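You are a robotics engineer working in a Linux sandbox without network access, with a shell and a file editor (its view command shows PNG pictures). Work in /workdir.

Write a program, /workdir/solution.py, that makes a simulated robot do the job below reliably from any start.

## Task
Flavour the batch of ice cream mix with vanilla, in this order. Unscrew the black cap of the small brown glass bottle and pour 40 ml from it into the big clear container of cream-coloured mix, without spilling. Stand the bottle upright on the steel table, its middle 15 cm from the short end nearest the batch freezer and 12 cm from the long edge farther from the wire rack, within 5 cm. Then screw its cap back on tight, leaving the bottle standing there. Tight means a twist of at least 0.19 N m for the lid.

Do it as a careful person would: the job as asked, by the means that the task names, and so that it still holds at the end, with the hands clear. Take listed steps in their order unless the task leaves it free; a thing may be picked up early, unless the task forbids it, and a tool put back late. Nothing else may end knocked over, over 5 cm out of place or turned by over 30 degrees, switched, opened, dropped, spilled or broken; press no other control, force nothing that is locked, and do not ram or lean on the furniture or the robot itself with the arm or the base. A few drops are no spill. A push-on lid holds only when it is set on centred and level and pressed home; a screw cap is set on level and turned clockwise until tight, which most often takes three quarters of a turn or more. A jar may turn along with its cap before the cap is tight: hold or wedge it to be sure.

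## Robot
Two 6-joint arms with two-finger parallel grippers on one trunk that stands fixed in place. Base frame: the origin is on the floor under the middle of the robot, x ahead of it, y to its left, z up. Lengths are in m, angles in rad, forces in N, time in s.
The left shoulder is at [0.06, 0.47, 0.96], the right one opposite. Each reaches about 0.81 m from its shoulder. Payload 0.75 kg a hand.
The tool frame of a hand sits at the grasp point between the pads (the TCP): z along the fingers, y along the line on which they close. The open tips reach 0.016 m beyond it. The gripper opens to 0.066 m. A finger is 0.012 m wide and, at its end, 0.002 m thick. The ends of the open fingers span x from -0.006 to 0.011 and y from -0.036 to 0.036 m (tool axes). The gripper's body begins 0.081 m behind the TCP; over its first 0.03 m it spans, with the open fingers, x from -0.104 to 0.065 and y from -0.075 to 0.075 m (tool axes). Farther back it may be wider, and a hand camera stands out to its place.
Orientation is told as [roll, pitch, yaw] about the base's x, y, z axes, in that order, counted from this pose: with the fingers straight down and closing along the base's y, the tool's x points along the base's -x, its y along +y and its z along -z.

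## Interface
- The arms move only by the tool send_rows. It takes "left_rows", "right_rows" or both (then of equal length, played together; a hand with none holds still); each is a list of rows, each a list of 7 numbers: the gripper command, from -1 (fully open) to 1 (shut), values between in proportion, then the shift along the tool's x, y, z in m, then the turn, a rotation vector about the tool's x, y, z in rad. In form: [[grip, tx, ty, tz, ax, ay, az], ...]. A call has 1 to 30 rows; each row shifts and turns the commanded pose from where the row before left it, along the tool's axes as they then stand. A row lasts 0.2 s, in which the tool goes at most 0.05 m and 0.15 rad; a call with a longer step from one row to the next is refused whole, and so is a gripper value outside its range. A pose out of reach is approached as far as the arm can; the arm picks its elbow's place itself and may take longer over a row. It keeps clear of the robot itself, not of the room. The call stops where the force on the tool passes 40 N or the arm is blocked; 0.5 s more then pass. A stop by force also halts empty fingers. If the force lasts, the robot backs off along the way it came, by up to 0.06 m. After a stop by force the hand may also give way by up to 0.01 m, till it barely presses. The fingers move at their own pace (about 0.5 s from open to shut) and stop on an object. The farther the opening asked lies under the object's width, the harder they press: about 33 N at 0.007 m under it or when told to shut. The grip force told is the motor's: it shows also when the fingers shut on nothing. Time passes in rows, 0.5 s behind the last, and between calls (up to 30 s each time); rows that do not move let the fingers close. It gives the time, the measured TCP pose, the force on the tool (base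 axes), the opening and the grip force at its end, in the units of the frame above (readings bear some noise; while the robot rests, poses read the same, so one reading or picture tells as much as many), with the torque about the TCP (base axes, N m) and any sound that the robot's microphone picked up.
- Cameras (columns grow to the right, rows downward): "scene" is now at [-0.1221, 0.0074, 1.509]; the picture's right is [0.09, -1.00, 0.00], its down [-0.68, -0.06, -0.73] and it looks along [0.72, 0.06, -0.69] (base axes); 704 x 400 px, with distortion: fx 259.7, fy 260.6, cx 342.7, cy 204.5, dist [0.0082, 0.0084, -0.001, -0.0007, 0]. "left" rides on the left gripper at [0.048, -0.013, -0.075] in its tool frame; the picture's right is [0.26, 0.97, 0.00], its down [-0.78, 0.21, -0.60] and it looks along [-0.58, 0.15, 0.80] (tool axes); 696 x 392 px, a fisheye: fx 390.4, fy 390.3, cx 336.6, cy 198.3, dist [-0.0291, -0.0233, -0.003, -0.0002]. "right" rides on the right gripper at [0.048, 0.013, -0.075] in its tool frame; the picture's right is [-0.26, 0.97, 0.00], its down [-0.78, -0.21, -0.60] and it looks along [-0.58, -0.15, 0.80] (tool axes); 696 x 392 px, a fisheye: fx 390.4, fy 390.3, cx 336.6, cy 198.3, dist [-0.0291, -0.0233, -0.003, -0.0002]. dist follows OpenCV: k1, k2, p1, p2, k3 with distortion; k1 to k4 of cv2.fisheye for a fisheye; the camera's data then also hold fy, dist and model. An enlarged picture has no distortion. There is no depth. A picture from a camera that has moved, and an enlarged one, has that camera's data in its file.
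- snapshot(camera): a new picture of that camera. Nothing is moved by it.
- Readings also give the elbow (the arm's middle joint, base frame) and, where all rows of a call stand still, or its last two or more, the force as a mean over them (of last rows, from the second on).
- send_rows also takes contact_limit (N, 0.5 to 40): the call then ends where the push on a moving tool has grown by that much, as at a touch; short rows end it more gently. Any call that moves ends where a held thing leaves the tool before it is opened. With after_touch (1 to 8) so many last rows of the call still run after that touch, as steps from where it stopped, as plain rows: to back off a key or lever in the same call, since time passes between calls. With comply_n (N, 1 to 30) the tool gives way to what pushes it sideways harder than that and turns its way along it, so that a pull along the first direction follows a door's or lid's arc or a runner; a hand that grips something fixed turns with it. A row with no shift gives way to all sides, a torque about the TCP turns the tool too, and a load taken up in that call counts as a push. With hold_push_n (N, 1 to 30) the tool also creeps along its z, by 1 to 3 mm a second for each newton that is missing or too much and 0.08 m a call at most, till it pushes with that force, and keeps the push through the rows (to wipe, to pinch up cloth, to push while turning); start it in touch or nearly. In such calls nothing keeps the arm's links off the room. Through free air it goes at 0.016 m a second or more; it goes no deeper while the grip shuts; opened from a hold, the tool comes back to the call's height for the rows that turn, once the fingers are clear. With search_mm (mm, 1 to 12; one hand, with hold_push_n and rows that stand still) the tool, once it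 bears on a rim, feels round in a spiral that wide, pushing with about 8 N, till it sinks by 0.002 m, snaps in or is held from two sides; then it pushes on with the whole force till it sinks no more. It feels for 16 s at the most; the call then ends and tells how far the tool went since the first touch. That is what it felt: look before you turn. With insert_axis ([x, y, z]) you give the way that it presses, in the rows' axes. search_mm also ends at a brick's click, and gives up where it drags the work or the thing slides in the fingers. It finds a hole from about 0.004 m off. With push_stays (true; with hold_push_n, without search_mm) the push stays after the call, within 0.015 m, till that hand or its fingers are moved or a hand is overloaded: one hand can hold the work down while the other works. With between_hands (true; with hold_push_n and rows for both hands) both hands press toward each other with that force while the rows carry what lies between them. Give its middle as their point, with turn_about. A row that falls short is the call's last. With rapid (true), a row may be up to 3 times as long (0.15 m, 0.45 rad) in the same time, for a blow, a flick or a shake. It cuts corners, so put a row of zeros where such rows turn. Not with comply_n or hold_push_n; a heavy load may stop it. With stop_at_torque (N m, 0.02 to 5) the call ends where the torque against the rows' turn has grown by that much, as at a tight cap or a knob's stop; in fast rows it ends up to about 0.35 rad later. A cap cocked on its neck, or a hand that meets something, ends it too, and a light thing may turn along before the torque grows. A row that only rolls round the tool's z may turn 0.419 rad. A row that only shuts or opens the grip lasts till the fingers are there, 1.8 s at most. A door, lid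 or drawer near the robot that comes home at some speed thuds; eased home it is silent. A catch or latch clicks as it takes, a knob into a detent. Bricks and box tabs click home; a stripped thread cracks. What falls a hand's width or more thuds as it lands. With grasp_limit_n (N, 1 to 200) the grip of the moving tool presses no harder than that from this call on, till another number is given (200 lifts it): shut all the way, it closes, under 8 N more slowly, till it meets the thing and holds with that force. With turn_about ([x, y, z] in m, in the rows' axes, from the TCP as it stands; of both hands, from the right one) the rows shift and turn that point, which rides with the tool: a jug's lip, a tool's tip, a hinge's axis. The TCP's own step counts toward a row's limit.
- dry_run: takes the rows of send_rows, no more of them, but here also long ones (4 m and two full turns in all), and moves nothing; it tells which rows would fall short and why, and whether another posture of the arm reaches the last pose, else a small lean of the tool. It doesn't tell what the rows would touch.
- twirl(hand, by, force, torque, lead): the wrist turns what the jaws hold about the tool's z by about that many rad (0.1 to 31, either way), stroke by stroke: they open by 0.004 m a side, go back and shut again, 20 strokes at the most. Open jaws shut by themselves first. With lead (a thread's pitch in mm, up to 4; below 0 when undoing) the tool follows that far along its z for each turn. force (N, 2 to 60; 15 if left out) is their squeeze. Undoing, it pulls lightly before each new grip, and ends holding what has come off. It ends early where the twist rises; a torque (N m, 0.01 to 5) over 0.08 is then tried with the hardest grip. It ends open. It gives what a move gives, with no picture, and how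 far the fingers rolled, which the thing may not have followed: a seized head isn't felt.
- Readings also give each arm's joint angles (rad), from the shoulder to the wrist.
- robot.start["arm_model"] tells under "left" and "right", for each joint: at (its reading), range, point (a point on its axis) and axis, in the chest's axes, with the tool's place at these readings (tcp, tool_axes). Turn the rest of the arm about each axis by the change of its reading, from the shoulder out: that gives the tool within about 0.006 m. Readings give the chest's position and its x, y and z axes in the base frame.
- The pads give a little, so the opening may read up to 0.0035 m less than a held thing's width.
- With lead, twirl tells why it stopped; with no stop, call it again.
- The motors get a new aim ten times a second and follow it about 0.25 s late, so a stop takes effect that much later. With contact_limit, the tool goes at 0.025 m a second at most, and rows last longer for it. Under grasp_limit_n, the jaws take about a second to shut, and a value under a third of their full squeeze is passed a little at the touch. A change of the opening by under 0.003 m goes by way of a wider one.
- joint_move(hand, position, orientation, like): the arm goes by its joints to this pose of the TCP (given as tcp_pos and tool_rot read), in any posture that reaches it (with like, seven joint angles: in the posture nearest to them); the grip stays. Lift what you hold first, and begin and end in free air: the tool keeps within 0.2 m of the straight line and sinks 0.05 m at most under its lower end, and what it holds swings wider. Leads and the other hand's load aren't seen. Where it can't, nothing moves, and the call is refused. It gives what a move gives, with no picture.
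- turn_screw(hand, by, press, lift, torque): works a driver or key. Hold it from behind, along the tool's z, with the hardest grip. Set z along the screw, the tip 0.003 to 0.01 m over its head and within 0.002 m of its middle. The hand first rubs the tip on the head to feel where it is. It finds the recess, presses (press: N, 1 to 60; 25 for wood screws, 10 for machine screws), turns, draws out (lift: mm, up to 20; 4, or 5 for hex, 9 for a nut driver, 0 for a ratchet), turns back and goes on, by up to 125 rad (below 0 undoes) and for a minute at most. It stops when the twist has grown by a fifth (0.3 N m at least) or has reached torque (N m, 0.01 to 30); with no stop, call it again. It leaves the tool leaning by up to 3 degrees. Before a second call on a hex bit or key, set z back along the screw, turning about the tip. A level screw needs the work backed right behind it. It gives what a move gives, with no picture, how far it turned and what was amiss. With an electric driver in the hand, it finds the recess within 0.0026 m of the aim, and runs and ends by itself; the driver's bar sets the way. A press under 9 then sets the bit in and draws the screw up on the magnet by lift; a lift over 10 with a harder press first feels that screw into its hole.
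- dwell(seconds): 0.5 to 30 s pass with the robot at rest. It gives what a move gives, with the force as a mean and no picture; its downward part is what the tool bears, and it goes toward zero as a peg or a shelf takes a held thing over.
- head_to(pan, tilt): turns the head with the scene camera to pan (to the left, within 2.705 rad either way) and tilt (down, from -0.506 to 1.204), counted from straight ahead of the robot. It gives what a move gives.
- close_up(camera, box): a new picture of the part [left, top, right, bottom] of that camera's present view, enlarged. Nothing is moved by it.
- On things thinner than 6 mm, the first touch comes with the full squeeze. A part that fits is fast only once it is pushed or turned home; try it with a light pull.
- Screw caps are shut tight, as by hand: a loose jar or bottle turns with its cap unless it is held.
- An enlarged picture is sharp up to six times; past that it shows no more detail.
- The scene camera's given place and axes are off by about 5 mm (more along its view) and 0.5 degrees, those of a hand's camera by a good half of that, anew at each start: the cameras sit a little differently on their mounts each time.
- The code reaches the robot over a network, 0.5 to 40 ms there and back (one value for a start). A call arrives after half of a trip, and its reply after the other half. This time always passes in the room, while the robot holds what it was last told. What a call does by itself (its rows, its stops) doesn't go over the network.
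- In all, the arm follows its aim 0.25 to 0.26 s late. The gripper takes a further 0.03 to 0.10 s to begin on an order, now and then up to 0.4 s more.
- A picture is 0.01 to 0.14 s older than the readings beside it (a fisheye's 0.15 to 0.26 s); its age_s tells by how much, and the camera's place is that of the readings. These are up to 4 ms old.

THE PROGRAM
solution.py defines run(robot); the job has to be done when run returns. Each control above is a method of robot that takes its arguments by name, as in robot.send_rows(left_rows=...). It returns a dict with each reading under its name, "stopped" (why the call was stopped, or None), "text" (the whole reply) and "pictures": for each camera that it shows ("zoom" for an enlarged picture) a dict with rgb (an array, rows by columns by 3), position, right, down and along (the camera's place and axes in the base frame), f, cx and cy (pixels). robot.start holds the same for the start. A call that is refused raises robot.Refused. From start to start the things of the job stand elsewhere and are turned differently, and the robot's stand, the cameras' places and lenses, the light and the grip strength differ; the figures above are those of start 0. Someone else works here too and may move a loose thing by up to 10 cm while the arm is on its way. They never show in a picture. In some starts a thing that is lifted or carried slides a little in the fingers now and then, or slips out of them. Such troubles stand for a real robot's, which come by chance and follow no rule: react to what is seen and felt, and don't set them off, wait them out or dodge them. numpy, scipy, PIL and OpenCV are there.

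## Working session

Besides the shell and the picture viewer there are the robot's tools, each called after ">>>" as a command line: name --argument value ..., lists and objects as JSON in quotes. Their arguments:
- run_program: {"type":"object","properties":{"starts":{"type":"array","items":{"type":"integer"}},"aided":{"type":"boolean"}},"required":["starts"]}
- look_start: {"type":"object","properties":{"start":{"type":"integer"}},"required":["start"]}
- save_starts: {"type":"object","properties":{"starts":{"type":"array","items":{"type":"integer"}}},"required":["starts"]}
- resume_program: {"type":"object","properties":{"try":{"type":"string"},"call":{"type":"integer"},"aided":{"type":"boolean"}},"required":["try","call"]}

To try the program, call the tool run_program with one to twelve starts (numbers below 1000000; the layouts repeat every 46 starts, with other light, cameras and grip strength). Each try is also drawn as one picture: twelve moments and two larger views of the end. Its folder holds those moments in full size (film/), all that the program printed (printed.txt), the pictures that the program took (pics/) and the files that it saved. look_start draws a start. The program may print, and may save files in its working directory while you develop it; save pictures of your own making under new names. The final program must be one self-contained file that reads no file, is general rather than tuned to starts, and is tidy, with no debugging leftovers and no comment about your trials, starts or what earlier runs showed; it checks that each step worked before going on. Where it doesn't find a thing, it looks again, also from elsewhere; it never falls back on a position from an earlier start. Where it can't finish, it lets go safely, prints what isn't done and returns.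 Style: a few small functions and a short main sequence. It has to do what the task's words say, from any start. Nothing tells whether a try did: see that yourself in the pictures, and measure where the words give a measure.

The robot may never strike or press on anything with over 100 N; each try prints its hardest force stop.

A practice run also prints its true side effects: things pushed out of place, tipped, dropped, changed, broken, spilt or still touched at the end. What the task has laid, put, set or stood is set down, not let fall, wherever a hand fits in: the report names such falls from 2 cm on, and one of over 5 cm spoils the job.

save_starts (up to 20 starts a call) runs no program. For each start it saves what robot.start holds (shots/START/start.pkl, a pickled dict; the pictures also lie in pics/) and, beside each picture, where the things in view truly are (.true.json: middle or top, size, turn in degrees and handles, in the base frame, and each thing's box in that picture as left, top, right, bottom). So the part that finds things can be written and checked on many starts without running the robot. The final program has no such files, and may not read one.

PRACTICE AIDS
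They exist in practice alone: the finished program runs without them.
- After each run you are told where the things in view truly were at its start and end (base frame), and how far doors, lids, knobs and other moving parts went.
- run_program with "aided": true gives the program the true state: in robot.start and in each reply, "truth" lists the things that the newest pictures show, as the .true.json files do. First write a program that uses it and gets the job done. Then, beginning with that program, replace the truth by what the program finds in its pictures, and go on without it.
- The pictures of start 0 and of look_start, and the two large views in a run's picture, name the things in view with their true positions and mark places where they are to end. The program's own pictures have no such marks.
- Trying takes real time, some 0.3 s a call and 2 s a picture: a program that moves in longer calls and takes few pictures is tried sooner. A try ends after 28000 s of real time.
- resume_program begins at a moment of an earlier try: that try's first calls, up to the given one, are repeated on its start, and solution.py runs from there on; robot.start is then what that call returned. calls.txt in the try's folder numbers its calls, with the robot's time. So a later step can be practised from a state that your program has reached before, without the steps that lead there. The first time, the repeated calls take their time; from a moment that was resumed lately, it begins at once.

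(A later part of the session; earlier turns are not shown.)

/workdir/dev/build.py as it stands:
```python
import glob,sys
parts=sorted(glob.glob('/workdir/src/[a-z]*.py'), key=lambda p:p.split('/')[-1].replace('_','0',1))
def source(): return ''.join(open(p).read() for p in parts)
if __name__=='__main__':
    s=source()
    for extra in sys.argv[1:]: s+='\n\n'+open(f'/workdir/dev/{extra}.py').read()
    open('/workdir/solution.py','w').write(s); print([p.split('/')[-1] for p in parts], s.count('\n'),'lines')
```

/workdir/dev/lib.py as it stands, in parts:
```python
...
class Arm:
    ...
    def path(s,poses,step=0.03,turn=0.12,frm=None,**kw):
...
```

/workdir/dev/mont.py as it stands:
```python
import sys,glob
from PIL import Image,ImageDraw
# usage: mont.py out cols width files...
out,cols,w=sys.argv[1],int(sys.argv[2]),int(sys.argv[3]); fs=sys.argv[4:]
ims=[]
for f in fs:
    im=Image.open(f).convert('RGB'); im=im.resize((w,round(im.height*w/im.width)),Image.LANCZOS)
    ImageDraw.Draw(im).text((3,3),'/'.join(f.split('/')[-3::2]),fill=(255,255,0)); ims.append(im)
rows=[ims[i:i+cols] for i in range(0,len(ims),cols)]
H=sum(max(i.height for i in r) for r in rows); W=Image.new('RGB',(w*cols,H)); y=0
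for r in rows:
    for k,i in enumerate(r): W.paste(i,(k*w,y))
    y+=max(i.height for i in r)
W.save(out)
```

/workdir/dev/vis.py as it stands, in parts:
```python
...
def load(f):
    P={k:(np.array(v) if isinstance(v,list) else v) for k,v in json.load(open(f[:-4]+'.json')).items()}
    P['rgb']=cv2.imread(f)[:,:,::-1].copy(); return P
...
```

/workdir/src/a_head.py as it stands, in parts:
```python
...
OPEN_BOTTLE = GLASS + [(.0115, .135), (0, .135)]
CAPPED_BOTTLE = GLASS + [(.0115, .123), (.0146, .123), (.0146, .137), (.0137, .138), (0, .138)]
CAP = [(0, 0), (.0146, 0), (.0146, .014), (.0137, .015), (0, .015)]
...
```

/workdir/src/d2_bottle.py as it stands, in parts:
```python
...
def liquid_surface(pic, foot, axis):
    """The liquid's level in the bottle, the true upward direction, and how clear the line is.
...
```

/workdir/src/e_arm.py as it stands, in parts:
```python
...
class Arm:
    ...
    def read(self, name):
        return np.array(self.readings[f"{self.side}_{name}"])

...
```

```bash
cd /workdir && ./show 025_start0 | cut -c1-220 | head -220
```

```text
[  0.0 #0] LET_GO
[  1.9 #1]   set_grip r -1.0 w 0.0659 F 0 (1)
[  3.0 #2]   settle r [0.301, -0.47, 1.213] err [-0.1, -0.2, -2.1] [0.0, 0.3, -0.0] q [-0.0, -0.26, 0.0, 1.33, 0.0, 2.08, 0.0] (1)
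[  4.0 #3]   swing r [0.36, -0.47, 1.204] err [-2.9, -0.3, -3.3] [0.0, 1.0, -0.0] q [-0.0, -0.09, 0.0, 1.18, 0.0, 2.06, 0.0] (1)
[  6.2 #4]   swing r [0.42, -0.471, 1.34] err [7.9, 0.3, -9.7] [-0.0, 2.1, -0.1] q [0.0, -0.52, 0.0, 1.64, -0.0, 0.69, 0.0] (1)
[  7.3 #5]   swing r [0.404, -0.364, 1.34] err [8.0, 0.7, -9.9] [-0.6, 1.5, -0.3] q [0.3, -0.52, 0.0, 1.65, -0.0, 0.68, 0.0] (1)
[  8.3 #6]   set_grip l -1.0 w 0.0659 F 0 (1)
[  9.4 #7]   settle l [0.301, 0.471, 1.215] err [0.4, -0.1, -3.7] [0.1, 0.4, -0.0] q [-0.0, -0.26, 0.0, 1.32, -0.0, 2.09, 0.0] (1)
[ 10.4 #8]   swing l [0.36, 0.471, 1.204] err [-2.8, 0.1, -3.7] [0.1, 1.0, -0.0] q [-0.0, -0.09, 0.0, 1.19, -0.0, 2.06, 0.0] (1)
[ 12.7 #9]   swing l [0.42, 0.471, 1.34] err [6.7, -0.3, -8.2] [-0.2, 1.6, -0.1] q [-0.0, -0.52, 0.0, 1.65, 0.01, 0.68, -0.0] (1)
[ 13.8 #10]   swing l [0.404, 0.364, 1.34] err [6.5, -0.7, -8.1] [0.5, 1.4, 0.4] q [0.3, -0.52, 0.0, 1.65, -0.01, 0.68, 0.01] (1)
[ 13.8 #10] SURVEY
        TRUE vanilla [0.321, 0.051, 0.957] yaw -145.0 tilt 0
[ 13.8 #11]   find_container 1.95 [0.537, -0.102, 0.89]
        TRUE vanilla [0.321, 0.051, 0.957] yaw -145.0 tilt 0
[ 13.8 #12]   find_table 0.73 goal [0.347, -0.102, 0.89]
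[ 13.8 #12] UNSCREW
        TRUE vanilla [0.321, 0.051, 0.957] yaw -145.0 tilt 0
[ 13.8 #13]   find_container 1.95 [0.537, -0.102, 0.89]
        TRUE vanilla [0.321, 0.051, 0.957] yaw -145.0 tilt 0
[ 13.8 #14]   find_bottle 0.61 [0.317, 0.046, 0.89]
[ 13.8 #15]   fit 1 spot capped q 0.93 foot [0.3203, 0.0464, 0.8898] d mm [3.1, 0.3, -0.2] axis [-0.004, -0.003, 1.0]
[ 13.8 #15] LIFT_BOTTLE right
[ 13.8 #15] HOLD_BOTTLE right
[ 25.0 #16]   swing r [0.222, -0.149, 1.34] err [5.7, 6.3, -9.8] [-1.4, 0.7, -0.3] q [1.1, -0.52, 0.0, 1.66, -0.0, 0.67, 0.0] (1)
[ 26.8 #17]   swing r [0.273, -0.047, 1.084] err [-0.8, 0.1, -1.2] [-0.4, 0.2, 0.0] q [1.1, -0.15, 0.0, 2.21, -0.0, -0.26, 0.0] (1)
        TRUE vanilla [0.321, 0.051, 0.957] yaw -145.0 tilt 0
        TRUE lid [0.321, 0.051, 1.021] yaw -145.0 tilt 0
[ 26.8 #19]   fit 2 spot capped q 0.94 foot [0.3205, 0.0462, 0.8897] d mm [0.1, -0.2, -0.2] axis [-0.004, -0.003, 1.0]
[ 28.8 #20]   settle r [0.273, -0.047, 0.984] err [2.3, -0.2, 0.3] [-0.2, 0.1, -0.3] q [1.1, 0.08, 0.0, 2.35, -0.0, -0.65, 0.0] (1)
[ 28.8 #21]   fit 3 close_in capped q 0.84 foot [0.319, 0.0539, 0.8917] d mm [-1.3, 7.6, 1.9] axis [0.015, -0.005, 1.0]
[ 30.7 #22]   settle r [0.295, 0.004, 0.976] err [-0.0, -1.6, -2.6] [0.1, 0.0, -0.1] q [1.11, 0.24, 0.0, 2.16, 0.0, -0.62, 0.02] (1)
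[ 30.7 #23]   fit 4 close_in capped q 0.81 foot [0.3193, 0.0555, 0.8929] d mm [0.2, 1.5, 1.2] axis [0.016, -0.004, 1.0]
[ 32.2 #24]   settle r [0.311, 0.036, 0.97] err [0.0, 0.0, -1.1] [-0.2, 0.4, -0.1] q [1.11, 0.34, 0.0, 2.01, 0.0, -0.56, 0.02] (1)
[ 32.2 #25]   fit 5 close_in capped q 0.81 foot [0.3181, 0.0539, 0.8916] d mm [-1.2, -1.6, -1.3] axis [0.02, -0.004, 1.0]
[ 36.4 #29]   settle r [0.321, 0.056, 0.963] err [0.6, -0.6, -0.4] [0.1, -0.2, 0.0] q [1.11, 0.41, 0.0, 1.92, -0.0, -0.55, 0.02] (4)
[ 38.0 #30]   set_grip r 1.0 w 0.0547 F 33 (1)
[ 40.5 #32]   settle r [0.322, 0.056, 0.988] err [-0.1, -0.5, 0.0] [-0.3, 0.1, -0.0] q [1.11, 0.35, 0.0, 1.9, 0.0, -0.47, 0.01] (2)
[ 40.5 #32] STAND_BOTTLE right [0.287, -0.02, 0.89]
[ 42.3 #33]   settle r [0.288, -0.01, 0.991] err [0.2, 0.3, 3.4] [0.5, 0.1, -0.3] q [1.11, 0.16, 0.0, 2.2, 0.01, -0.57, 0.02] (1)
[ 42.3 #34]   fit 6 look_at_load capped q 0.80 foot [0.0718, 0.0004, 0.0109] d mm [1.4, 0.4, -1.1] axis [-0.975, -0.0, -0.222]
[ 44.5 #36]   settle r [0.289, -0.008, 0.98] err [0.3, 0.1, 0.1] [-0.0, -0.4, 0.1] q [1.11, 0.19, 0.0, 2.2, 0.0, -0.59, 0.01] (2)
      down [0.29, -0.008, 0.9763] lag 1.0185 F [0.9 1.3 5.4]
      down [0.2885, -0.0076, 0.9724] lag 1.0187 F [-0.7  2.6  3.8]
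      down [0.2892, -0.008, 0.9689] lag 1.0192 F [1.  1.8 4.5]
      down [0.2889, -0.0089, 0.9648] lag 1.0191 F [0.9 2.7 5.3]
      down [0.2892, -0.0084, 0.9628] lag 1.0214 F [-2.2 -5.1  5.6]
      down [0.2894, -0.0076, 0.9627] lag 1.0248 F [-0.6 -2.7  8.4]
[ 51.4 #43]   touch_down r -0.0014 at [0.2896, -0.0075, 0.9627] (7)
[ 52.5 #44]   set_grip r -1.0 w 0.0659 F 0 (1)
[ 57.8 #46]   swing r [0.221, -0.148, 1.34] err [4.9, 7.9, -14.2] [-1.8, 0.7, -0.4] q [1.11, -0.52, 0.0, 1.66, -0.02, 0.67, 0.01] (1)
[ 59.5 #47]   swing r [0.404, -0.364, 1.34] err [5.7, 3.4, -11.1] [-0.3, 1.7, 0.2] q [0.3, -0.53, 0.0, 1.66, 0.0, 0.68, 0.0] (1)
        TRUE vanilla [0.289, -0.012, 0.957] yaw -145.0 tilt 0
[ 59.5 #48]   find_container 1.91 [0.537, -0.102, 0.89]
        TRUE vanilla [0.289, -0.012, 0.957] yaw -145.0 tilt 0
[ 59.5 #50]   fit 7 spot capped q 0.92 foot [0.2885, -0.0171, 0.8898] d mm [1.5, 2.9, -0.2] axis [-0.004, -0.002, 1.0]
[ 59.5 #50]   free_turns [-1.1, 2.8]
[ 59.5 #50]   label_bearing 129 (yaw -141)
[ 62.2 #51]   swing r [0.222, -0.149, 1.34] err [4.8, 6.4, -11.6] [-1.6, 0.8, -0.1] q [1.1, -0.52, 0.0, 1.66, 0.0, 0.68, -0.0] (1)
[ 65.0 #52]   swing r [0.195, -0.202, 1.164] err [0.8, -0.9, -2.9] [-0.4, 0.0, -0.4] q [1.1, -0.14, 0.0, 1.39, -0.0, 1.9, -2.79] (1)
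[ 66.6 #53]   swing r [0.288, -0.017, 1.114] err [0.2, -1.9, -6.0] [-1.2, 0.5, -0.2] q [1.1, 0.57, 0.0, 0.57, 0.0, 1.9, -2.8] (1)
[ 67.4 #54]   settle r [0.288, -0.017, 1.092] err [-0.9, 0.7, 2.2] [0.6, -0.3, 0.2] q [1.1, 0.61, 0.0, 0.54, 0.0, 1.93, -2.8] (1)
[ 67.4 #55]   fit 8 close_in capped q 0.72 foot [0.2865, -0.0091, 0.8858] d mm [-2.0, 8.0, -4.0] axis [0.006, 0.002, 1.0]
[ 69.2 #56]   settle r [0.288, -0.009, 1.053] err [-0.7, 1.8, -2.1] [-0.3, 0.1, 0.1] q [1.11, 0.66, 0.0, 0.6, 0.0, 1.88, -2.8] (1)
[ 69.2 #57]   fit 9 close_in capped q 0.60 foot [0.2859, -0.009, 0.8824] d mm [-0.6, 0.1, -3.4] axis [0.005, -0.001, 1.0]
[ 72.4 #59]   settle r [0.287, -0.009, 1.024] err [-0.4, 0.6, -0.5] [0.1, -0.0, 0.0] q [1.11, 0.6, 0.0, 0.81, 0.0, 1.73, -2.8] (2)
[ 73.7 #60]   set_grip r 1.0 w 0.0274 F 33 (1)
[ 75.1 #61]   twist 0.90 -> turn 1.91 z 1.0248 T 0.03 w 0.0274 
[ 75.1 #61] HOLD_BOTTLE left
[ 76.8 #62]   swing l [0.213, 0.144, 1.34] err [2.4, -1.5, -7.9] [1.1, 0.6, 0.4] q [1.13, -0.54, 0.0, 1.66, -0.01, 0.68, 0.01] (1)
[ 78.5 #63]   swing l [0.244, 0.078, 1.084] err [1.0, -0.0, -0.5] [0.4, 0.3, 0.2] q [1.13, -0.29, 0.0, 2.33, 0.0, -0.26, -0.0] (1)
        TRUE vanilla [0.289, -0.014, 0.958] yaw 164.0 tilt 1
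        TRUE lid [0.289, -0.012, 1.021] yaw 164.0 tilt 1
[ 78.5 #65]   fit 10 spot capped q 0.36 foot [0.287, -0.0186, 0.8899] d mm [-1.5, -1.5, 0.0] axis [0.0, 0.001, 1.0]
[ 78.5 #65]   find_bottle 0.30 [0.507, -0.029, 0.89]
[ 78.5 #66]   fit 11 spot capped q 0.17 foot [0.5108, -0.0221, 0.89] d mm [4.0, 6.4, 0.0] axis [0.0, 0.0, 1.0]
[ 83.6 #67]   settle l [0.244, 0.078, 0.984] err [-1.0, -0.0, -0.3] [0.3, -0.7, -0.5] q [1.13, -0.02, 0.0, 2.5, -0.01, -0.7, -0.01] (1)
[ 83.6 #68]   fit 12 close_in capped q 0.76 foot [0.2976, -0.0105, 0.8749] d mm [9.1, 6.6, -15.0] axis [-0.026, -0.022, 0.999]
[ 85.5 #69]   settle l [0.271, 0.038, 0.959] err [-1.6, -0.2, -1.9] [0.2, -0.3, -0.4] q [1.12, 0.18, 0.0, 2.35, -0.0, -0.73, -0.04] (1)
[ 85.5 #70]   fit 13 close_in capped q 0.83 foot [0.2983, -0.0124, 0.8775] d mm [0.7, -1.9, 2.6] axis [-0.009, -0.052, 0.999]
[ 86.9 #71]   settle l [0.288, 0.003, 0.955] err [1.2, 0.7, -1.0] [-0.2, 0.8, 0.8] q [1.12, 0.26, 0.0, 2.19, 0.02, -0.62, -0.03] (1)
[ 86.9 #72]   fit 14 close_in capped q 0.84 foot [0.2982, -0.0141, 0.8791] d mm [-0.0, -1.8, 1.7] axis [-0.011, -0.034, 0.999]
[ 91.1 #76]   settle l [0.299, -0.019, 0.95] err [-0.4, -0.2, -0.9] [0.1, 0.1, -0.0] q [1.12, 0.33, 0.0, 2.1, 0.0, -0.62, -0.02] (4)
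[ 92.3 #77]   set_grip l 1.0 w 0.0542 F 33 (1)
[ 93.2 #78]   set_grip r -0.3 w 0.0434 F 0 (1)
[ 95.6 #79]   twist 3.00 -> turn -1.09 z 1.0278 T -0.01 w 0.0434 
[ 97.1 #81]   settle r [0.286, -0.01, 1.026] err [0.7, 1.1, 0.8] [0.2, -0.2, -0.3] q [1.11, 0.58, 0.0, 0.82, 0.0, 1.72, 1.09] (2)
[ 98.2 #82]   set_grip r 1.0 w 0.0273 F 33 (1)
[102.0 #83]   twist -3.90 -> turn 2.80 z 1.0279 T -0.04 w 0.0272 
[103.1 #84]   set_grip r -0.3 w 0.0433 F 0 (1)
[106.1 #85]   twist 3.91 -> turn -1.09 z 1.0305 T 0.02 w 0.0433 
[109.3 #89]   settle r [0.286, -0.01, 1.028] err [-0.5, 1.1, 1.5] [0.3, -0.1, -0.3] q [1.11, 0.57, 0.0, 0.84, 0.0, 1.71, 1.1] (4)
[110.4 #90]   set_grip r 1.0 w 0.0269 F 33 (1)
[114.2 #91]   twist -3.90 -> turn 2.79 z 1.0362 T -0.04 w 0.0269 
[115.2 #92]   cap_comes_off True (1)
[115.2 #92]   settle r [0.287, -0.009, 1.064] err [-3.1, -2.5, -6.5] [2.3, -0.8, -0.2] q [1.11, 0.57, 0.0, 0.74, 0.01, 1.79, -2.8] (0)
[116.4 #93]   set_grip l -1.0 w 0.0659 F 0 (1)
[121.7 #95]   swing l [0.219, 0.147, 1.34] err [3.2, -7.4, -13.7] [1.8, 1.0, -0.2] q [1.11, -0.52, 0.0, 1.66, 0.0, 0.68, -0.0] (1)
[123.4 #96]   swing l [0.404, 0.364, 1.34] err [6.4, -3.4, -10.1] [0.6, 1.5, -0.2] q [0.3, -0.52, 0.0, 1.66, -0.0, 0.68, 0.0] (1)
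[123.4 #96] LAY_CAP
[123.4 #96]   cap_place [0.367, -0.212, 0.89] (0)
[123.4 #96]   free_turns [0.9, 2.8]
[126.4 #97]   settle r [0.367, -0.212, 1.071] err [2.1, 0.1, 1.2] [0.4, 0.7, 0.1] q [0.69, 0.15, 0.0, 1.33, 0.02, 1.66, -2.81] (1)
[126.4 #97]   settle r [0.367, -0.212, 1.071] err [2.1, 0.1, 1.2] [0.4, 0.7, -0.2] q [0.69, 0.15, 0.0, 1.33, 0.02, 1.66, -2.81] (0)
[131.2 #101]   settle r [0.367, -0.212, 0.917] err [-0.6, 2.1, 2.0] [0.6, -0.4, 0.1] q [0.7, 0.22, 0.0, 1.76, 0.01, 1.15, -2.81] (4)
      down [0.3687, -0.2117, 0.9197] lag 1.1377 F [1.3 2.  4.3]
      down [0.3683, -0.212, 0.9183] lag 1.1403 F [0.6 0.3 4.3]
      down [0.3667, -0.213, 0.9123] lag 1.1383 F [-5.9 -4.6  0.7]
      down [0.3681, -0.2105, 0.9068] lag 1.1402 F [2.2 1.3 6.5]
      down [0.3678, -0.2108, 0.9056] lag 1.1430 F [ 5.5  5.  16.5]
      down [0.3678, -0.2108, 0.9056] lag 1.1481 F [ 3.3  4.4 21.1]
      down [0.3677, -0.2109, 0.9056] lag 1.1521 F [ 0.8  2.6 22.9]
[140.0 #109]   touch_down r 0.0042 at [0.3638, -0.2147, 0.906] (8)
[141.6 #110]   set_grip r -1.0 w 0.0659 F 0 (1)
[144.3 #111]   settle r [0.364, -0.216, 1.094] err [6.4, 4.2, 4.4] [0.6, -0.0, 0.0] q [0.69, 0.16, 0.0, 1.24, 0.01, 1.74, -2.82] (1)
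[145.4 #112]   swing r [0.29, -0.277, 1.204] err [6.4, 4.3, -12.2] [-1.1, 1.5, -0.1] q [0.69, -0.05, 0.0, 1.18, 0.0, 2.05, -2.82] (1)
[148.2 #113]   swing r [0.337, -0.24, 1.34] err [5.7, 5.4, -9.5] [-1.5, 1.4, 0.2] q [0.69, -0.52, 0.0, 1.64, 0.0, 0.69, -0.01] (1)
[149.4 #114]   swing r [0.404, -0.364, 1.34] err [5.9, 4.3, -9.4] [-0.5, 1.5, 0.5] q [0.3, -0.52, 0.0, 1.65, 0.0, 0.68, -0.0] (1)
[149.4 #114] POUR
        TRUE vanilla [0.284, -0.014, 0.957] yaw 164.0 tilt 0
[149.4 #115]   find_container 1.91 [0.537, -0.102, 0.89]
        TRUE vanilla [0.284, -0.014, 0.957] yaw 164.0 tilt 0
[149.4 #117]   fit 15 spot open q 0.98 foot [0.2834, -0.0182, 0.8897] d mm [-5.1, -1.1, -0.1] axis [-0.005, -0.002, 1.0]
[149.4 #117] LIFT_BOTTLE right
[149.4 #117] HOLD_BOTTLE right
[152.0 #118]   swing r [0.22, -0.147, 1.34] err [5.0, 5.8, -10.0] [-1.3, 0.8, -0.2] q [1.1, -0.52, 0.0, 1.66, 0.0, 0.68, -0.0] (1)
[153.8 #119]   swing r [0.237, -0.112, 1.084] err [-0.6, 0.3, -0.1] [-0.3, 0.2, 0.2] q [1.11, -0.41, 0.0, 2.44, -0.01, -0.24, 0.01] (1)
        TRUE vanilla [0.284, -0.014, 0.957] yaw 164.0 tilt 0
        TRUE lid [0.361, -0.217, 0.897] yaw -133.0 tilt 0
[153.8 #121]   fit 16 spot open q 0.98 foot [0.2834, -0.0181, 0.8896] d mm [0.0, 0.1, -0.1] axis [-0.005, -0.002, 1.0]
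[155.7 #122]   settle r [0.237, -0.112, 0.984] err [2.8, -1.2, 0.0] [-0.2, -0.3, -0.6] q [1.11, -0.12, 0.0, 2.62, 0.02, -0.72, -0.02] (1)
[155.7 #123]   fit 17 close_in open q 0.99 foot [0.2813, -0.0117, 0.8906] d mm [-2.1, 6.5, 0.9] axis [0.022, 0.007, 1.0]
[157.6 #124]   settle r [0.259, -0.061, 0.975] err [-1.7, -0.5, -2.1] [-0.3, 0.2, 0.4] q [1.12, 0.05, 0.0, 2.43, -0.01, -0.68, 0.02] (1)
[157.6 #125]   fit 18 close_in open q 0.98 foot [0.2819, -0.0094, 0.8928] d mm [0.6, 2.3, 2.2] axis [0.022, 0.003, 1.0]
[159.0 #126]   settle r [0.274, -0.028, 0.97] err [-0.3, 0.2, -2.7] [-0.6, 0.6, -0.1] q [1.12, 0.16, 0.0, 2.3, 0.01, -0.65, 0.02] (1)
[159.0 #127]   fit 19 close_in open q 0.91 foot [0.2832, -0.009, 0.8912] d mm [1.3, 0.4, -1.6] axis [0.016, -0.009, 1.0]
[166.1 #135]   settle r [0.286, -0.007, 0.963] err [0.7, 0.0, 0.1] [0.1, 0.2, -0.2] q [1.12, 0.24, 0.0, 2.21, 0.01, -0.68, 0.02] (8)
[167.3 #136]   set_grip r 1.0 w 0.0535 F 32 (1)
[169.7 #138]   settle r [0.286, -0.006, 0.989] err [0.7, -0.8, -0.9] [-0.4, 0.1, -0.4] q [1.12, 0.18, 0.0, 2.19, 0.03, -0.58, -0.0] (2)
[171.8 #139]   swing r [0.217, -0.146, 1.34] err [5.4, 11.6, -20.2] [-2.7, 1.3, -0.1] q [1.13, -0.51, 0.0, 1.67, -0.01, 0.68, 0.01] (1)
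[173.1 #140]   swing r [0.345, -0.25, 1.34] err [7.7, 7.5, -18.4] [-1.7, 2.2, 0.3] q [0.66, -0.52, 0.0, 1.67, 0.01, 0.68, -0.01] (1)
        TRUE vanilla [0.349, -0.249, 1.316] yaw 138.0 tilt 3
        TRUE lid [0.361, -0.217, 0.897] yaw -133.0 tilt 0
[173.1 #141]   find_container 1.94 [0.537, -0.102, 0.89]
[175.3 #142]   swing r [0.562, -0.159, 1.304] err [2.6, 2.9, -19.2] [-1.5, 2.2, 0.1] q [0.56, 0.19, 0.0, 1.07, 0.0, 0.57, 0.01] (1)
[176.9 #144]   settle r [0.562, -0.159, 1.274] err [0.1, 0.6, 1.1] [-0.2, -0.4, 0.3] q [0.55, 0.15, 0.0, 1.19, 0.01, 0.44, -0.0] (2)
[178.4 #146]   fit 20 look_at_load open q 0.69 foot [0.0703, 0.0005, 0.0089] d mm [-0.2, 0.5, -3.1] axis [-0.975, 0.0, -0.221]
[178.4 #146]   liquid_surface level 0.0854 up [-0.976, 0.01, -0.22] clear 0.35 vol 195.8
[181.3 #147]   twist -1.22 -> turn 1.49 z 1.2744 T -0.06 w 0.0535 
[183.2 #148]   twist -0.15 -> turn 1.53 z 1.2746 T 0.02 w 0.0535 
[189.3 #150]   twist 1.37 -> turn -0.05 z 1.2759 T 0.04 w 0.0535 
[189.3 #150]   tip aim 75.5 reached 75.4 poured before 0.0 (4)
        TRUE vanilla [0.556, -0.165, 1.27] yaw 132.0 tilt 1
        TRUE lid [0.361, -0.217, 0.897] yaw -133.0 tilt 0
[189.3 #151]   find_container 1.96 [0.537, -0.102, 0.89]
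[191.7 #153]   settle r [0.566, -0.157, 1.273] err [1.0, 0.5, -1.6] [0.0, 0.3, 0.2] q [0.55, 0.17, 0.0, 1.16, 0.02, 0.46, 0.0] (2)
[193.2 #155]   fit 21 look_at_load open q 0.92 foot [0.071, 0.0001, 0.0081] d mm [0.7, -0.5, -0.8] axis [-0.976, 0.005, -0.217]
[193.2 #155]   liquid_surface level 0.0770 up [-0.976, -0.005, -0.219] clear 0.60 vol 175.9
[195.9 #156]   twist -1.24 -> turn 1.49 z 1.2714 T 0.02 w 0.0535 
[197.7 #157]   twist -0.15 -> turn 1.53 z 1.2712 T 0.03 w 0.0535 
[203.8 #159]   twist 1.39 -> turn -0.06 z 1.2704 T -0.01 w 0.0535 
[203.8 #159]   tip aim 77.7 reached 77.4 poured before 19.9 (4)
        TRUE vanilla [0.564, -0.162, 1.264] yaw 131.0 tilt 1
        TRUE lid [0.361, -0.217, 0.897] yaw -133.0 tilt 0
[203.8 #160]   find_container 1.91 [0.544, -0.098, 0.89]
[205.2 #161]   settle r [0.572, -0.153, 1.274] err [-0.4, -2.3, 1.6] [-0.2, 0.2, -0.4] q [0.55, 0.19, 0.0, 1.12, -0.01, 0.48, 0.03] (1)
[206.8 #163]   fit 22 look_at_load open q 0.88 foot [0.071, 0.0001, 0.0081] d mm [-0.0, -0.0, 0.0] axis [-0.976, 0.005, -0.218]
[206.8 #163]   liquid_surface level 0.0746 up [-0.976, -0.005, -0.219] clear 0.63 vol 170.2
[209.5 #164]   twist -1.26 -> turn 1.49 z 1.2761 T -0.05 w 0.0535 
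[211.3 #165]   twist -0.15 -> turn 1.53 z 1.2762 T 0.00 w 0.0535 
[217.3 #167]   twist 1.41 -> turn -0.08 z 1.2759 T 0.00 w 0.0535 
[217.3 #167]   tip aim 79.2 reached 78.2 poured before 25.6 (4)
        TRUE vanilla [0.567, -0.157, 1.27] yaw 132.0 tilt 1
        TRUE lid [0.361, -0.217, 0.897] yaw -133.0 tilt 0
[217.3 #168]   find_container 1.96 [0.544, -0.098, 0.89]
[217.3 #168]   settle r [0.572, -0.153, 1.274] err [-0.3, 0.3, 1.8] [-0.2, 0.3, 0.1] q [0.56, 0.2, 0.0, 1.11, 0.0, 0.49, 0.02] (0)
[219.6 #170]   fit 23 look_at_load open q 0.95 foot [0.0711, -0.0, 0.0081] d mm [0.1, -0.1, 0.0] axis [-0.976, 0.006, -0.218]
[219.6 #170]   liquid_surface level 0.0728 up [-0.976, 0.001, -0.219] clear 0.66 vol 166.0
[222.4 #171]   twist -1.27 -> turn 1.49 z 1.2750 T 0.03 w 0.0535 
[224.2 #172]   twist -0.15 -> turn 1.53 z 1.2754 T 0.02 w 0.0535 
[230.4 #174]   twist 1.42 -> turn -0.09 z 1.2740 T -0.02 w 0.0535 
[230.4 #174]   tip aim 79.6 reached 79.1 poured before 29.9 (4)
        TRUE vanilla [0.568, -0.156, 1.268] yaw 132.0 tilt 1
        TRUE lid [0.361, -0.217, 0.897] yaw -133.0 tilt 0
[230.4 #175]   find_container 1.80 [0.537, -0.102, 0.89]
[232.8 #177]   settle r [0.566, -0.157, 1.274] err [-0.3, 0.5, -1.0] [0.0, 0.0, 0.0] q [0.56, 0.17, 0.0, 1.16, -0.0, 0.46, 0.02] (2)
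[234.3 #179]   fit 24 look_at_load open q 0.94 foot [0.0709, -0.0, 0.0081] d mm [-0.1, -0.0, -0.1] axis [-0.976, 0.006, -0.217]
[234.3 #179]   liquid_surface level 0.0698 up [-0.976, 0.001, -0.218] clear 0.69 vol 158.8
[237.1 #180]   twist -1.27 -> turn 1.50 z 1.2786 T 0.04 w 0.0535 
[238.8 #181]   twist -0.15 -> turn 1.54 z 1.2792 T -0.03 w 0.0535 
[245.1 #183]   twist 1.42 -> turn -0.09 z 1.2817 T 0.03 w 0.0535 
[245.1 #183]   tip aim 79.5 reached 79.4 poured before 37.0 (4)
        TRUE vanilla [0.559, -0.162, 1.275] yaw 132.0 tilt 0
        TRUE lid [0.361, -0.217, 0.897] yaw -133.0 tilt 0
[245.1 #184]   find_container 1.85 [0.543, -0.104, 0.89]
[246.8 #185]   settle r [0.571, -0.158, 1.274] err [-3.0, -0.8, 2.3] [0.4, 0.1, -0.3] q [0.55, 0.17, 0.0, 1.15, -0.02, 0.46, 0.04] (1)
[248.3 #187]   fit 25 look_at_load open q 0.73 foot [0.0708, -0.0002, 0.008] d mm [-0.1, -0.1, -0.1] axis [-0.976, 0.007, -0.216]
[248.3 #187]   liquid_surface level 0.0686 up [-0.976, 0.002, -0.216] clear 0.70 vol 156.0
[248.3 #187] STAND
        TRUE vanilla [0.564, -0.164, 1.27] yaw 131.0 tilt 1
        TRUE lid [0.361, -0.217, 0.897] yaw -133.0 tilt 0
[248.3 #188]   find_container 1.85 [0.537, -0.102, 0.89]
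[248.3 #188] STAND_BOTTLE right [0.323, -0.092, 0.89]
[250.9 #189]   swing r [0.367, -0.281, 1.34] err [9.4, 7.0, -12.0] [-0.8, 1.6, 0.1] q [0.56, -0.51, 0.0, 1.65, 0.0, 0.68, 0.0] (1)
[252.1 #190]   swing r [0.266, -0.174, 1.34] err [8.5, 8.1, -14.7] [-2.0, 1.4, -0.4] q [0.96, -0.51, 0.0, 1.65, -0.0, 0.69, 0.0] (1)
[254.1 #191]   swing r [0.329, -0.077, 1.032] err [-0.1, 0.2, -6.2] [-0.9, 0.7, 0.1] q [0.96, -0.04, 0.0, 2.29, -0.03, -0.44, 0.04] (1)
[254.1 #192]   fit 26 look_at_load open q 0.83 foot [0.0722, -0.0002, 0.0085] d mm [1.4, -0.0, 0.5] axis [-0.976, 0.009, -0.219]
[256.0 #193]   settle r [0.329, -0.077, 0.98] err [1.2, -1.3, 0.4] [-0.4, -0.4, -0.4] q [0.96, 0.09, 0.0, 2.35, -0.0, -0.64, 0.01] (1)
      down [0.3292, -0.0773, 0.9764] lag 1.1485 F [1.1 1.1 6.5]
      down [0.3297, -0.0766, 0.9724] lag 1.1482 F [0.3 2.1 6. ]
      down [0.3306, -0.0777, 0.9681] lag 1.1487 F [2.1 1.6 5.2]
      down [0.3292, -0.077, 0.9634] lag 1.1505 F [0.5 0.8 7. ]
      down [0.3301, -0.0767, 0.9634] lag 1.1540 F [-0.9 -2.2  8.7]
[261.8 #199]   touch_down r -0.0004 at [0.3299, -0.0772, 0.9634] (6)
[262.9 #200]   set_grip r -1.0 w 0.0659 F 0 (1)
[267.6 #202]   swing r [0.266, -0.175, 1.34] err [5.8, 6.9, -14.2] [-1.5, 1.1, -0.4] q [0.96, -0.52, 0.0, 1.66, -0.01, 0.67, 0.01] (1)
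[269.1 #203]   swing r [0.404, -0.364, 1.34] err [5.8, 4.2, -11.9] [-0.6, 1.6, 0.4] q [0.3, -0.53, 0.0, 1.66, 0.0, 0.67, -0.01] (1)
        TRUE vanilla [0.327, -0.084, 0.957] yaw 155.0 tilt 0
[269.1 #204]   find_container 1.86 [0.537, -0.102, 0.89]
        TRUE vanilla [0.327, -0.084, 0.957] yaw 155.0 tilt 0
```

```bash
cd /workdir && ls shots/0 shots/0/pics 2>/dev/null | head -20; python3 -c "
import json,glob
f=glob.glob('shots/0/**/*scene.true.json',recursive=True)[0]
for t in json.load(open(f)): print(t)
" 2>&1 | cut -c1-330; ./show 025_start0 | tail -n +220 | cut -c1-170
```

```text
shots/0:
pics
start.pkl

shots/0/pics:
000_left.json
000_left.png
000_left.true.json
000_right.json
000_right.png
000_right.true.json
000_scene.json
000_scene.png
000_scene.true.json
time_s
things
        TRUE vanilla [0.327, -0.084, 0.957] yaw 155.0 tilt 0
[269.1 #206]   fit 27 spot open q 0.90 foot [0.3255, -0.0882, 0.8899] d mm [2.5, 3.8, -0.1] axis [-0.005, -0.001, 1.0]
[269.1 #206] SCREW_ON
[269.1 #206] STAND
        TRUE vanilla [0.327, -0.084, 0.957] yaw 155.0 tilt 0
[269.1 #207]   find_container 1.84 [0.537, -0.102, 0.89]
        TRUE vanilla [0.327, -0.084, 0.957] yaw 155.0 tilt 0
[269.1 #209]   fit 28 spot open q 0.93 foot [0.3254, -0.0882, 0.8898] d mm [-0.1, 0.0, -0.1] axis [-0.005, -0.0, 1.0]
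[269.1 #209] TAKE_CAP
        TRUE vanilla [0.327, -0.084, 0.957] yaw 155.0 tilt 0
[269.1 #211]   fit 29 spot cap q 0.65 foot [0.3574, -0.2209, 0.89] d mm [-9.6, -8.9, -0.0] axis [-0.0, -0.0, 1.0]
[269.1 #211]   free_turns [0.8, 2.8]
[273.1 #212]   swing r [0.336, -0.239, 1.34] err [6.6, 2.9, -10.8] [-1.3, 1.0, -0.4] q [0.7, -0.52, 0.0, 1.66, -0.01, 0.68, 0.0] (1)
[275.9 #213]   swing r [0.29, -0.277, 1.164] err [0.2, -0.5, -3.1] [-0.3, 0.2, -0.2] q [0.7, -0.14, 0.0, 1.39, -0.0, 1.9, -2.8] (1)
[276.9 #214]   swing r [0.357, -0.221, 1.114] err [-2.5, -2.8, -4.0] [-0.8, 0.7, -0.2] q [0.7, 0.12, 0.0, 1.26, -0.0, 1.78, -2.8] (1)
[282.1 #219]   settle r [0.358, -0.221, 0.961] err [0.6, 0.8, 2.4] [0.2, -0.2, 0.3] q [0.69, 0.14, 0.0, 1.72, 0.01, 1.28, -2.81] (5)
[282.1 #220]   fit 30 close_in cap q 0.97 foot [0.3614, -0.2142, 0.8887] d mm [4.1, 6.7, 6.2] axis [0.003, -0.004, 1.0]
[284.4 #222]   settle r [0.362, -0.214, 0.933] err [-1.5, -0.1, 0.2] [-0.0, 0.2, 0.6] q [0.7, 0.19, 0.0, 1.75, 0.01, 1.2, -2.82] (2)
[284.4 #223]   fit 31 close_in cap q 0.55 foot [0.3609, -0.2157, 0.8859] d mm [-0.6, -1.5, -2.7] axis [0.004, -0.002, 1.0]
[286.6 #224]   settle r [0.361, -0.216, 0.905] err [0.4, 0.0, 1.0] [-0.4, 0.2, -0.4] q [0.7, 0.23, 0.0, 1.8, 0.0, 1.12, -2.8] (1)
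[287.9 #225]   set_grip r 1.0 w 0.0269 F 33 (1)
[290.5 #226]   settle r [0.361, -0.216, 1.08] err [4.1, 2.7, -2.9] [-0.5, 0.2, 0.5] q [0.7, 0.14, 0.0, 1.33, 0.0, 1.67, -2.81] (1)
[290.5 #226] HOLD_BOTTLE left
[292.2 #227]   swing l [0.215, 0.145, 1.34] err [2.5, -0.7, -6.9] [0.9, 0.6, 0.3] q [1.12, -0.54, 0.0, 1.66, 0.01, 0.68, -0.0] (1)
[293.9 #228]   swing l [0.28, 0.006, 1.084] err [0.6, 0.5, -1.7] [0.4, 0.3, -0.2] q [1.12, -0.03, 0.0, 2.07, -0.02, -0.25, 0.02] (1)
        TRUE vanilla [0.327, -0.084, 0.957] yaw 155.0 tilt 0
        TRUE lid [0.365, -0.215, 1.071] yaw -132.0 tilt 0
[293.9 #230]   fit 32 spot open q 0.85 foot [0.3257, -0.0885, 0.8897] d mm [0.3, -0.3, -0.1] axis [-0.005, -0.0, 1.0]
[296.0 #231]   settle l [0.28, 0.006, 0.984] err [1.7, -0.7, -0.5] [0.3, -0.4, 0.3] q [1.13, 0.18, 0.0, 2.2, 0.02, -0.61, -0.02] (1)
[296.0 #232]   fit 33 close_in open q 0.84 foot [0.3363, -0.0782, 0.873] d mm [10.9, 10.0, -16.8] axis [-0.028, -0.052, 0.998]
[298.7 #234]   settle l [0.31, -0.032, 0.959] err [1.3, -0.4, -0.6] [-0.0, 0.1, 0.3] q [1.11, 0.35, 0.0, 2.02, 0.01, -0.56, -0.05] (2)
[298.7 #235]   fit 34 close_in open q 0.87 foot [0.3354, -0.0783, 0.8777] d mm [-0.9, -0.0, 4.7] axis [-0.009, -0.071, 0.997]
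[300.2 #236]   settle l [0.325, -0.064, 0.955] err [1.0, -0.6, -0.7] [-0.0, 0.6, 0.0] q [1.11, 0.44, 0.0, 1.86, -0.0, -0.45, -0.03] (1)
[300.2 #237]   fit 35 close_in open q 0.85 foot [0.3357, -0.0801, 0.8778] d mm [0.3, -1.8, 0.1] axis [-0.01, -0.069, 0.998]
[302.6 #239]   settle l [0.336, -0.088, 0.949] err [0.4, -0.1, -0.9] [0.1, -0.1, 0.0] q [1.11, 0.51, 0.0, 1.75, 0.0, -0.42, -0.04] (2)
[303.8 #240]   set_grip l 1.0 w 0.0547 F 33 (1)
[303.8 #240]   free_turns [-0.1, 2.8]
[303.8 #240] SET_CAP 
[303.8 #240]   settle r [0.365, -0.213, 1.085] err [-0.0, 0.0, -4.0] [-0.1, -0.2, 0.5] q [0.7, 0.14, 0.0, 1.32, 0.0, 1.68, -2.81] (0)
[305.7 #241]   settle r [0.326, -0.089, 1.072] err [0.4, 1.0, -2.9] [0.1, 0.6, -0.6] q [0.96, 0.4, 0.0, 0.98, 0.02, 1.76, -2.79] (1)
[305.7 #242]   fit 36 look_at_load cap q 0.75 foot [-0.0003, 0.0003, 0.0164] d mm [-0.3, 0.3, -2.6] axis [-0.001, 0.0, -1.0]
[305.7 #242]   settle r [0.326, -0.088, 1.07] err [0.3, 0.5, -0.3] [0.1, 0.6, -0.6] q [0.96, 0.4, 0.0, 0.98, 0.02, 1.76, -2.79] (0)
[305.7 #243]   fit 37 close_in open q 0.49 foot [0.3258, -0.0849, 0.8817] d mm [0.4, 3.3, -0.5] axis [-0.006, 0.018, 1.0]
[307.6 #244]   settle r [0.325, -0.081, 1.054] err [0.1, -0.7, 1.7] [-0.5, 0.4, 0.1] q [0.98, 0.42, 0.0, 0.99, -0.01, 1.75, -2.8] (1)
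[307.6 #245]   fit 38 close_in open q 0.58 foot [0.326, -0.0827, 0.8865] d mm [0.1, 2.2, 4.8] axis [0.001, 0.013, 1.0]
[311.9 #249]   settle r [0.326, -0.08, 1.045] err [0.2, 0.1, -0.2] [-0.2, -0.1, -0.0] q [0.98, 0.42, 0.0, 1.03, -0.01, 1.7, -2.8] (4)
      down [0.327, -0.0793, 1.0432] lag 1.2533 F [13.6 21.5  8.1]
      down [0.3265, -0.0802, 1.0409] lag 1.2549 F [12.  19.5  7.9]
      down [0.3262, -0.0806, 1.04] lag 1.2699 F [ 8.5 11.5 12.8]
[316.7 #253]   touch_down r 0.0111 at [0.3254, -0.0813, 1.0556] (4)
[317.4 #254]   settle r [0.326, -0.08, 1.074] err [-0.4, 0.1, 1.3] [-0.0, -0.1, 0.1] q [0.98, 0.44, 0.0, 0.9, -0.01, 1.82, -2.8] (1)
[317.4 #255]   fit 39 look_at_load cap q 0.69 foot [-0.0002, 0.0004, 0.0162] d mm [0.1, 0.1, -0.2] axis [-0.003, -0.006, -1.0]
[317.4 #255]   settle r [0.326, -0.08, 1.074] err [-0.3, 0.1, 1.5] [-0.0, -0.1, 0.1] q [0.98, 0.44, 0.0, 0.9, -0.01, 1.82, -2.8] (0)
[317.4 #256]   fit 40 close_in open q 0.63 foot [0.3265, -0.0833, 0.8885] d mm [0.5, -0.6, 2.0] axis [0.002, 0.008, 1.0]
[320.0 #258]   settle r [0.327, -0.082, 1.061] err [1.4, -0.5, -1.2] [-0.2, -0.2, -0.2] q [0.97, 0.42, 0.0, 0.98, -0.01, 1.74, -2.8] (2)
[320.0 #259]   fit 41 close_in open q 0.48 foot [0.3265, -0.0841, 0.8906] d mm [-0.1, -0.8, 2.1] axis [0.005, 0.008, 1.0]
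[322.8 #261]   settle r [0.327, -0.082, 1.049] err [0.5, -0.3, -0.0] [0.1, -0.2, -0.0] q [0.97, 0.41, 0.0, 1.03, -0.0, 1.7, -2.8] (2)
      down [0.3273, -0.0828, 1.0436] lag 1.2713 F [15.3 20.1  7.6]
      down [0.3268, -0.0826, 1.0393] lag 1.2715 F [14.5 19.6  7.4]
      down [0.3276, -0.0829, 1.0362] lag 1.2724 F [13.2 18.   6.8]
      down [0.3269, -0.0826, 1.0317] lag 1.2719 F [ 7.6  9.5 -1. ]
      down [0.3268, -0.0829, 1.0318] lag 1.2793 F [11.9 17.7  9.8]
[328.5 #267]   touch_down r -0.0010 at [0.3255, -0.084, 1.0374] (6)
[334.1 #268]   twist 2.90 -> turn -0.10 z 1.0389 T 0.02 w 0.0269 
[335.0 #269]   set_grip r -0.3 w 0.0428 F 0 (1)
[337.4 #270]   twist -2.90 -> turn 2.79 z 1.0368 T -0.02 w 0.0428 
[339.6 #273]   settle r [0.326, -0.084, 1.039] err [-0.1, 0.0, -0.6] [0.1, 0.1, 0.1] q [0.97, 0.39, 0.0, 1.1, 0.0, 1.65, -2.79] (3)
[340.8 #274]   set_grip r 1.0 w 0.0276 F 32 (1)
[346.3 #275]   twist 2.89 -> turn -0.09 z 1.0365 T 0.08 w 0.0276 
[347.5 #276]   set_grip r -0.3 w 0.0426 F 0 (1)
[349.8 #277]   twist -2.90 -> turn 2.79 z 1.0352 T 0.01 w 0.0426 
[349.8 #277]   settle r [0.327, -0.083, 1.036] err [-0.9, -0.2, -1.3] [0.0, 0.0, 0.0] q [0.97, 0.4, 0.0, 1.1, 0.0, 1.64, -2.79] (0)
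[351.0 #278]   set_grip r 1.0 w 0.0274 F 33 (1)
[351.0 #279]   STOPPED send_rows stopped in row 16 (right hand): the torque grew by the amount asked; the commanded pose is now the measured one
[355.0 #279]   twist 2.90 -> turn 1.04 z 1.0344 T -0.22 w 0.0274 True
[355.0 #279] SNUG  
[355.7 #280]   twist 0.03 -> turn 1.04 z 1.0344 T 0.06 w 0.0274 
[356.5 #281]   twist 0.03 -> turn 1.03 z 1.0344 T 0.41 w 0.0273 
[357.2 #282]   twist 0.03 -> turn 1.00 z 1.0345 T 0.41 w 0.0273 
[358.1 #283]   twist 0.03 -> turn 0.98 z 1.0345 T 0.43 w 0.0273 
[358.8 #284]   twist 0.03 -> turn 0.95 z 1.0344 T 0.40 w 0.0274 
[359.6 #285]   twist 0.03 -> turn 0.91 z 1.0345 T 0.45 w 0.0274 
[360.3 #286]   twist 0.03 -> turn 0.89 z 1.0345 T 0.58 w 0.0274 
[361.1 #287]   twist 0.03 -> turn 0.87 z 1.0343 T 0.69 w 0.0273 
[361.1 #287] LET_GO
[362.2 #288]   set_grip r -1.0 w 0.0659 F 0 (1)
[363.4 #289]   settle r [0.326, -0.083, 1.094] err [-0.3, -0.6, -0.8] [0.4, 0.5, -0.2] q [0.96, 0.44, 0.0, 0.84, 0.01, 1.86, -0.82] (1)
[364.7 #290]   swing r [0.23, -0.223, 1.204] err [5.1, 6.7, -8.7] [-1.1, 0.6, -0.3] q [0.97, -0.05, 0.0, 1.17, -0.0, 2.05, -0.82] (1)
[367.0 #291]   swing r [0.264, -0.173, 1.34] err [4.6, 6.0, -9.6] [-1.7, 0.8, -0.1] q [0.97, -0.52, 0.0, 1.65, -0.01, 0.69, 0.0] (1)
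[368.5 #292]   swing r [0.404, -0.364, 1.34] err [5.2, 3.1, -8.2] [-0.4, 1.4, 0.3] q [0.3, -0.52, 0.0, 1.65, 0.01, 0.68, -0.01] (1)
[369.7 #293]   set_grip l -1.0 w 0.0659 F 0 (1)
[374.9 #295]   swing l [0.218, 0.147, 1.34] err [3.6, -7.5, -13.8] [1.7, 0.8, 0.0] q [1.12, -0.52, 0.0, 1.67, 0.0, 0.67, 0.0] (1)
[376.6 #296]   swing l [0.404, 0.364, 1.34] err [6.6, -3.7, -10.3] [0.5, 1.5, -0.2] q [0.3, -0.52, 0.0, 1.66, -0.0, 0.68, 0.0] (1)
```

```bash
cd /workdir && cat > dev/load.py <<'E'
import sys,pickle,glob,os
sys.path.insert(0,'/workdir/dev')
import build
exec(build.source())
SH={'cap':CAP,'open':OPEN_BOTTLE,'capped':CAPPED_BOTTLE}
def load(path):
    pic,name,foot,axis,reach,lean,r=pickle.load(open(path,'rb'))
    pic=dict(pic,rgb=cv2.imdecode(pic['rgb'],1))
    return pic,name,foot,axis,reach,lean,r
def f(run,n): return glob.glob('/workdir/runs/%s*/f%03d_*.pkl'%(run,n))[0]
def gam(rgb,g=.55): return (255*(np.ascontiguousarray(rgb[:,:,::-1])/255.)**g).astype(np.uint8)
E
cat > /tmp/a.py <<'E'
exec(open('/workdir/dev/load.py').read())
ims=[]
for n in (17,18,19,20,21,25):
    pic,name,foot,axis,reach,lean,r=load(f('025_start0',n))
    print(n,pic['rgb'].shape,pic['f'],pic.get('model'),liquid_surface(pic,r[0],r[1]))
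    ims.append(cv2.resize(gam(pic['rgb']),(696,int(696*pic['rgb'].shape[0]/pic['rgb'].shape[1]))))
    cv2.imwrite('/tmp/i%d.png'%n,ims[-1])
E
python3 /tmp/a.py && python3 dev/mont.py /tmp/m.png 2 800 /tmp/i17.png /tmp/i18.png /tmp/i19.png /tmp/i20.png /tmp/i21.png /tmp/i25.png
```

```text
17 (392, 696, 3) 390.4 fisheye (np.float64(0.08259999999999977), array([0.01760568, 0.00918894, 0.99980278]), np.float32(0.48370123))
18 (392, 696, 3) 390.4 fisheye (np.float64(0.08299999999999977), array([0.01782857, 0.0057858 , 0.99982432]), np.float32(0.5212539))
19 (392, 696, 3) 390.4 fisheye (np.float64(0.08399999999999977), array([ 0.01574984, -0.00862663,  0.99983875]), np.float32(0.5980199))
20 (392, 696, 3) 390.4 fisheye (np.float64(0.08539999999999975), array([-0.97550042,  0.01035945, -0.21975353]), np.float32(0.3454706))
21 (392, 696, 3) 390.4 fisheye (np.float64(0.0769999999999998), array([-0.97579456, -0.0053487 , -0.21862382]), np.float32(0.60426366))
25 (392, 696, 3) 390.4 fisheye (np.float64(0.06859999999999986), array([-0.97632125,  0.00240837, -0.21631232]), np.float32(0.7027729))
```

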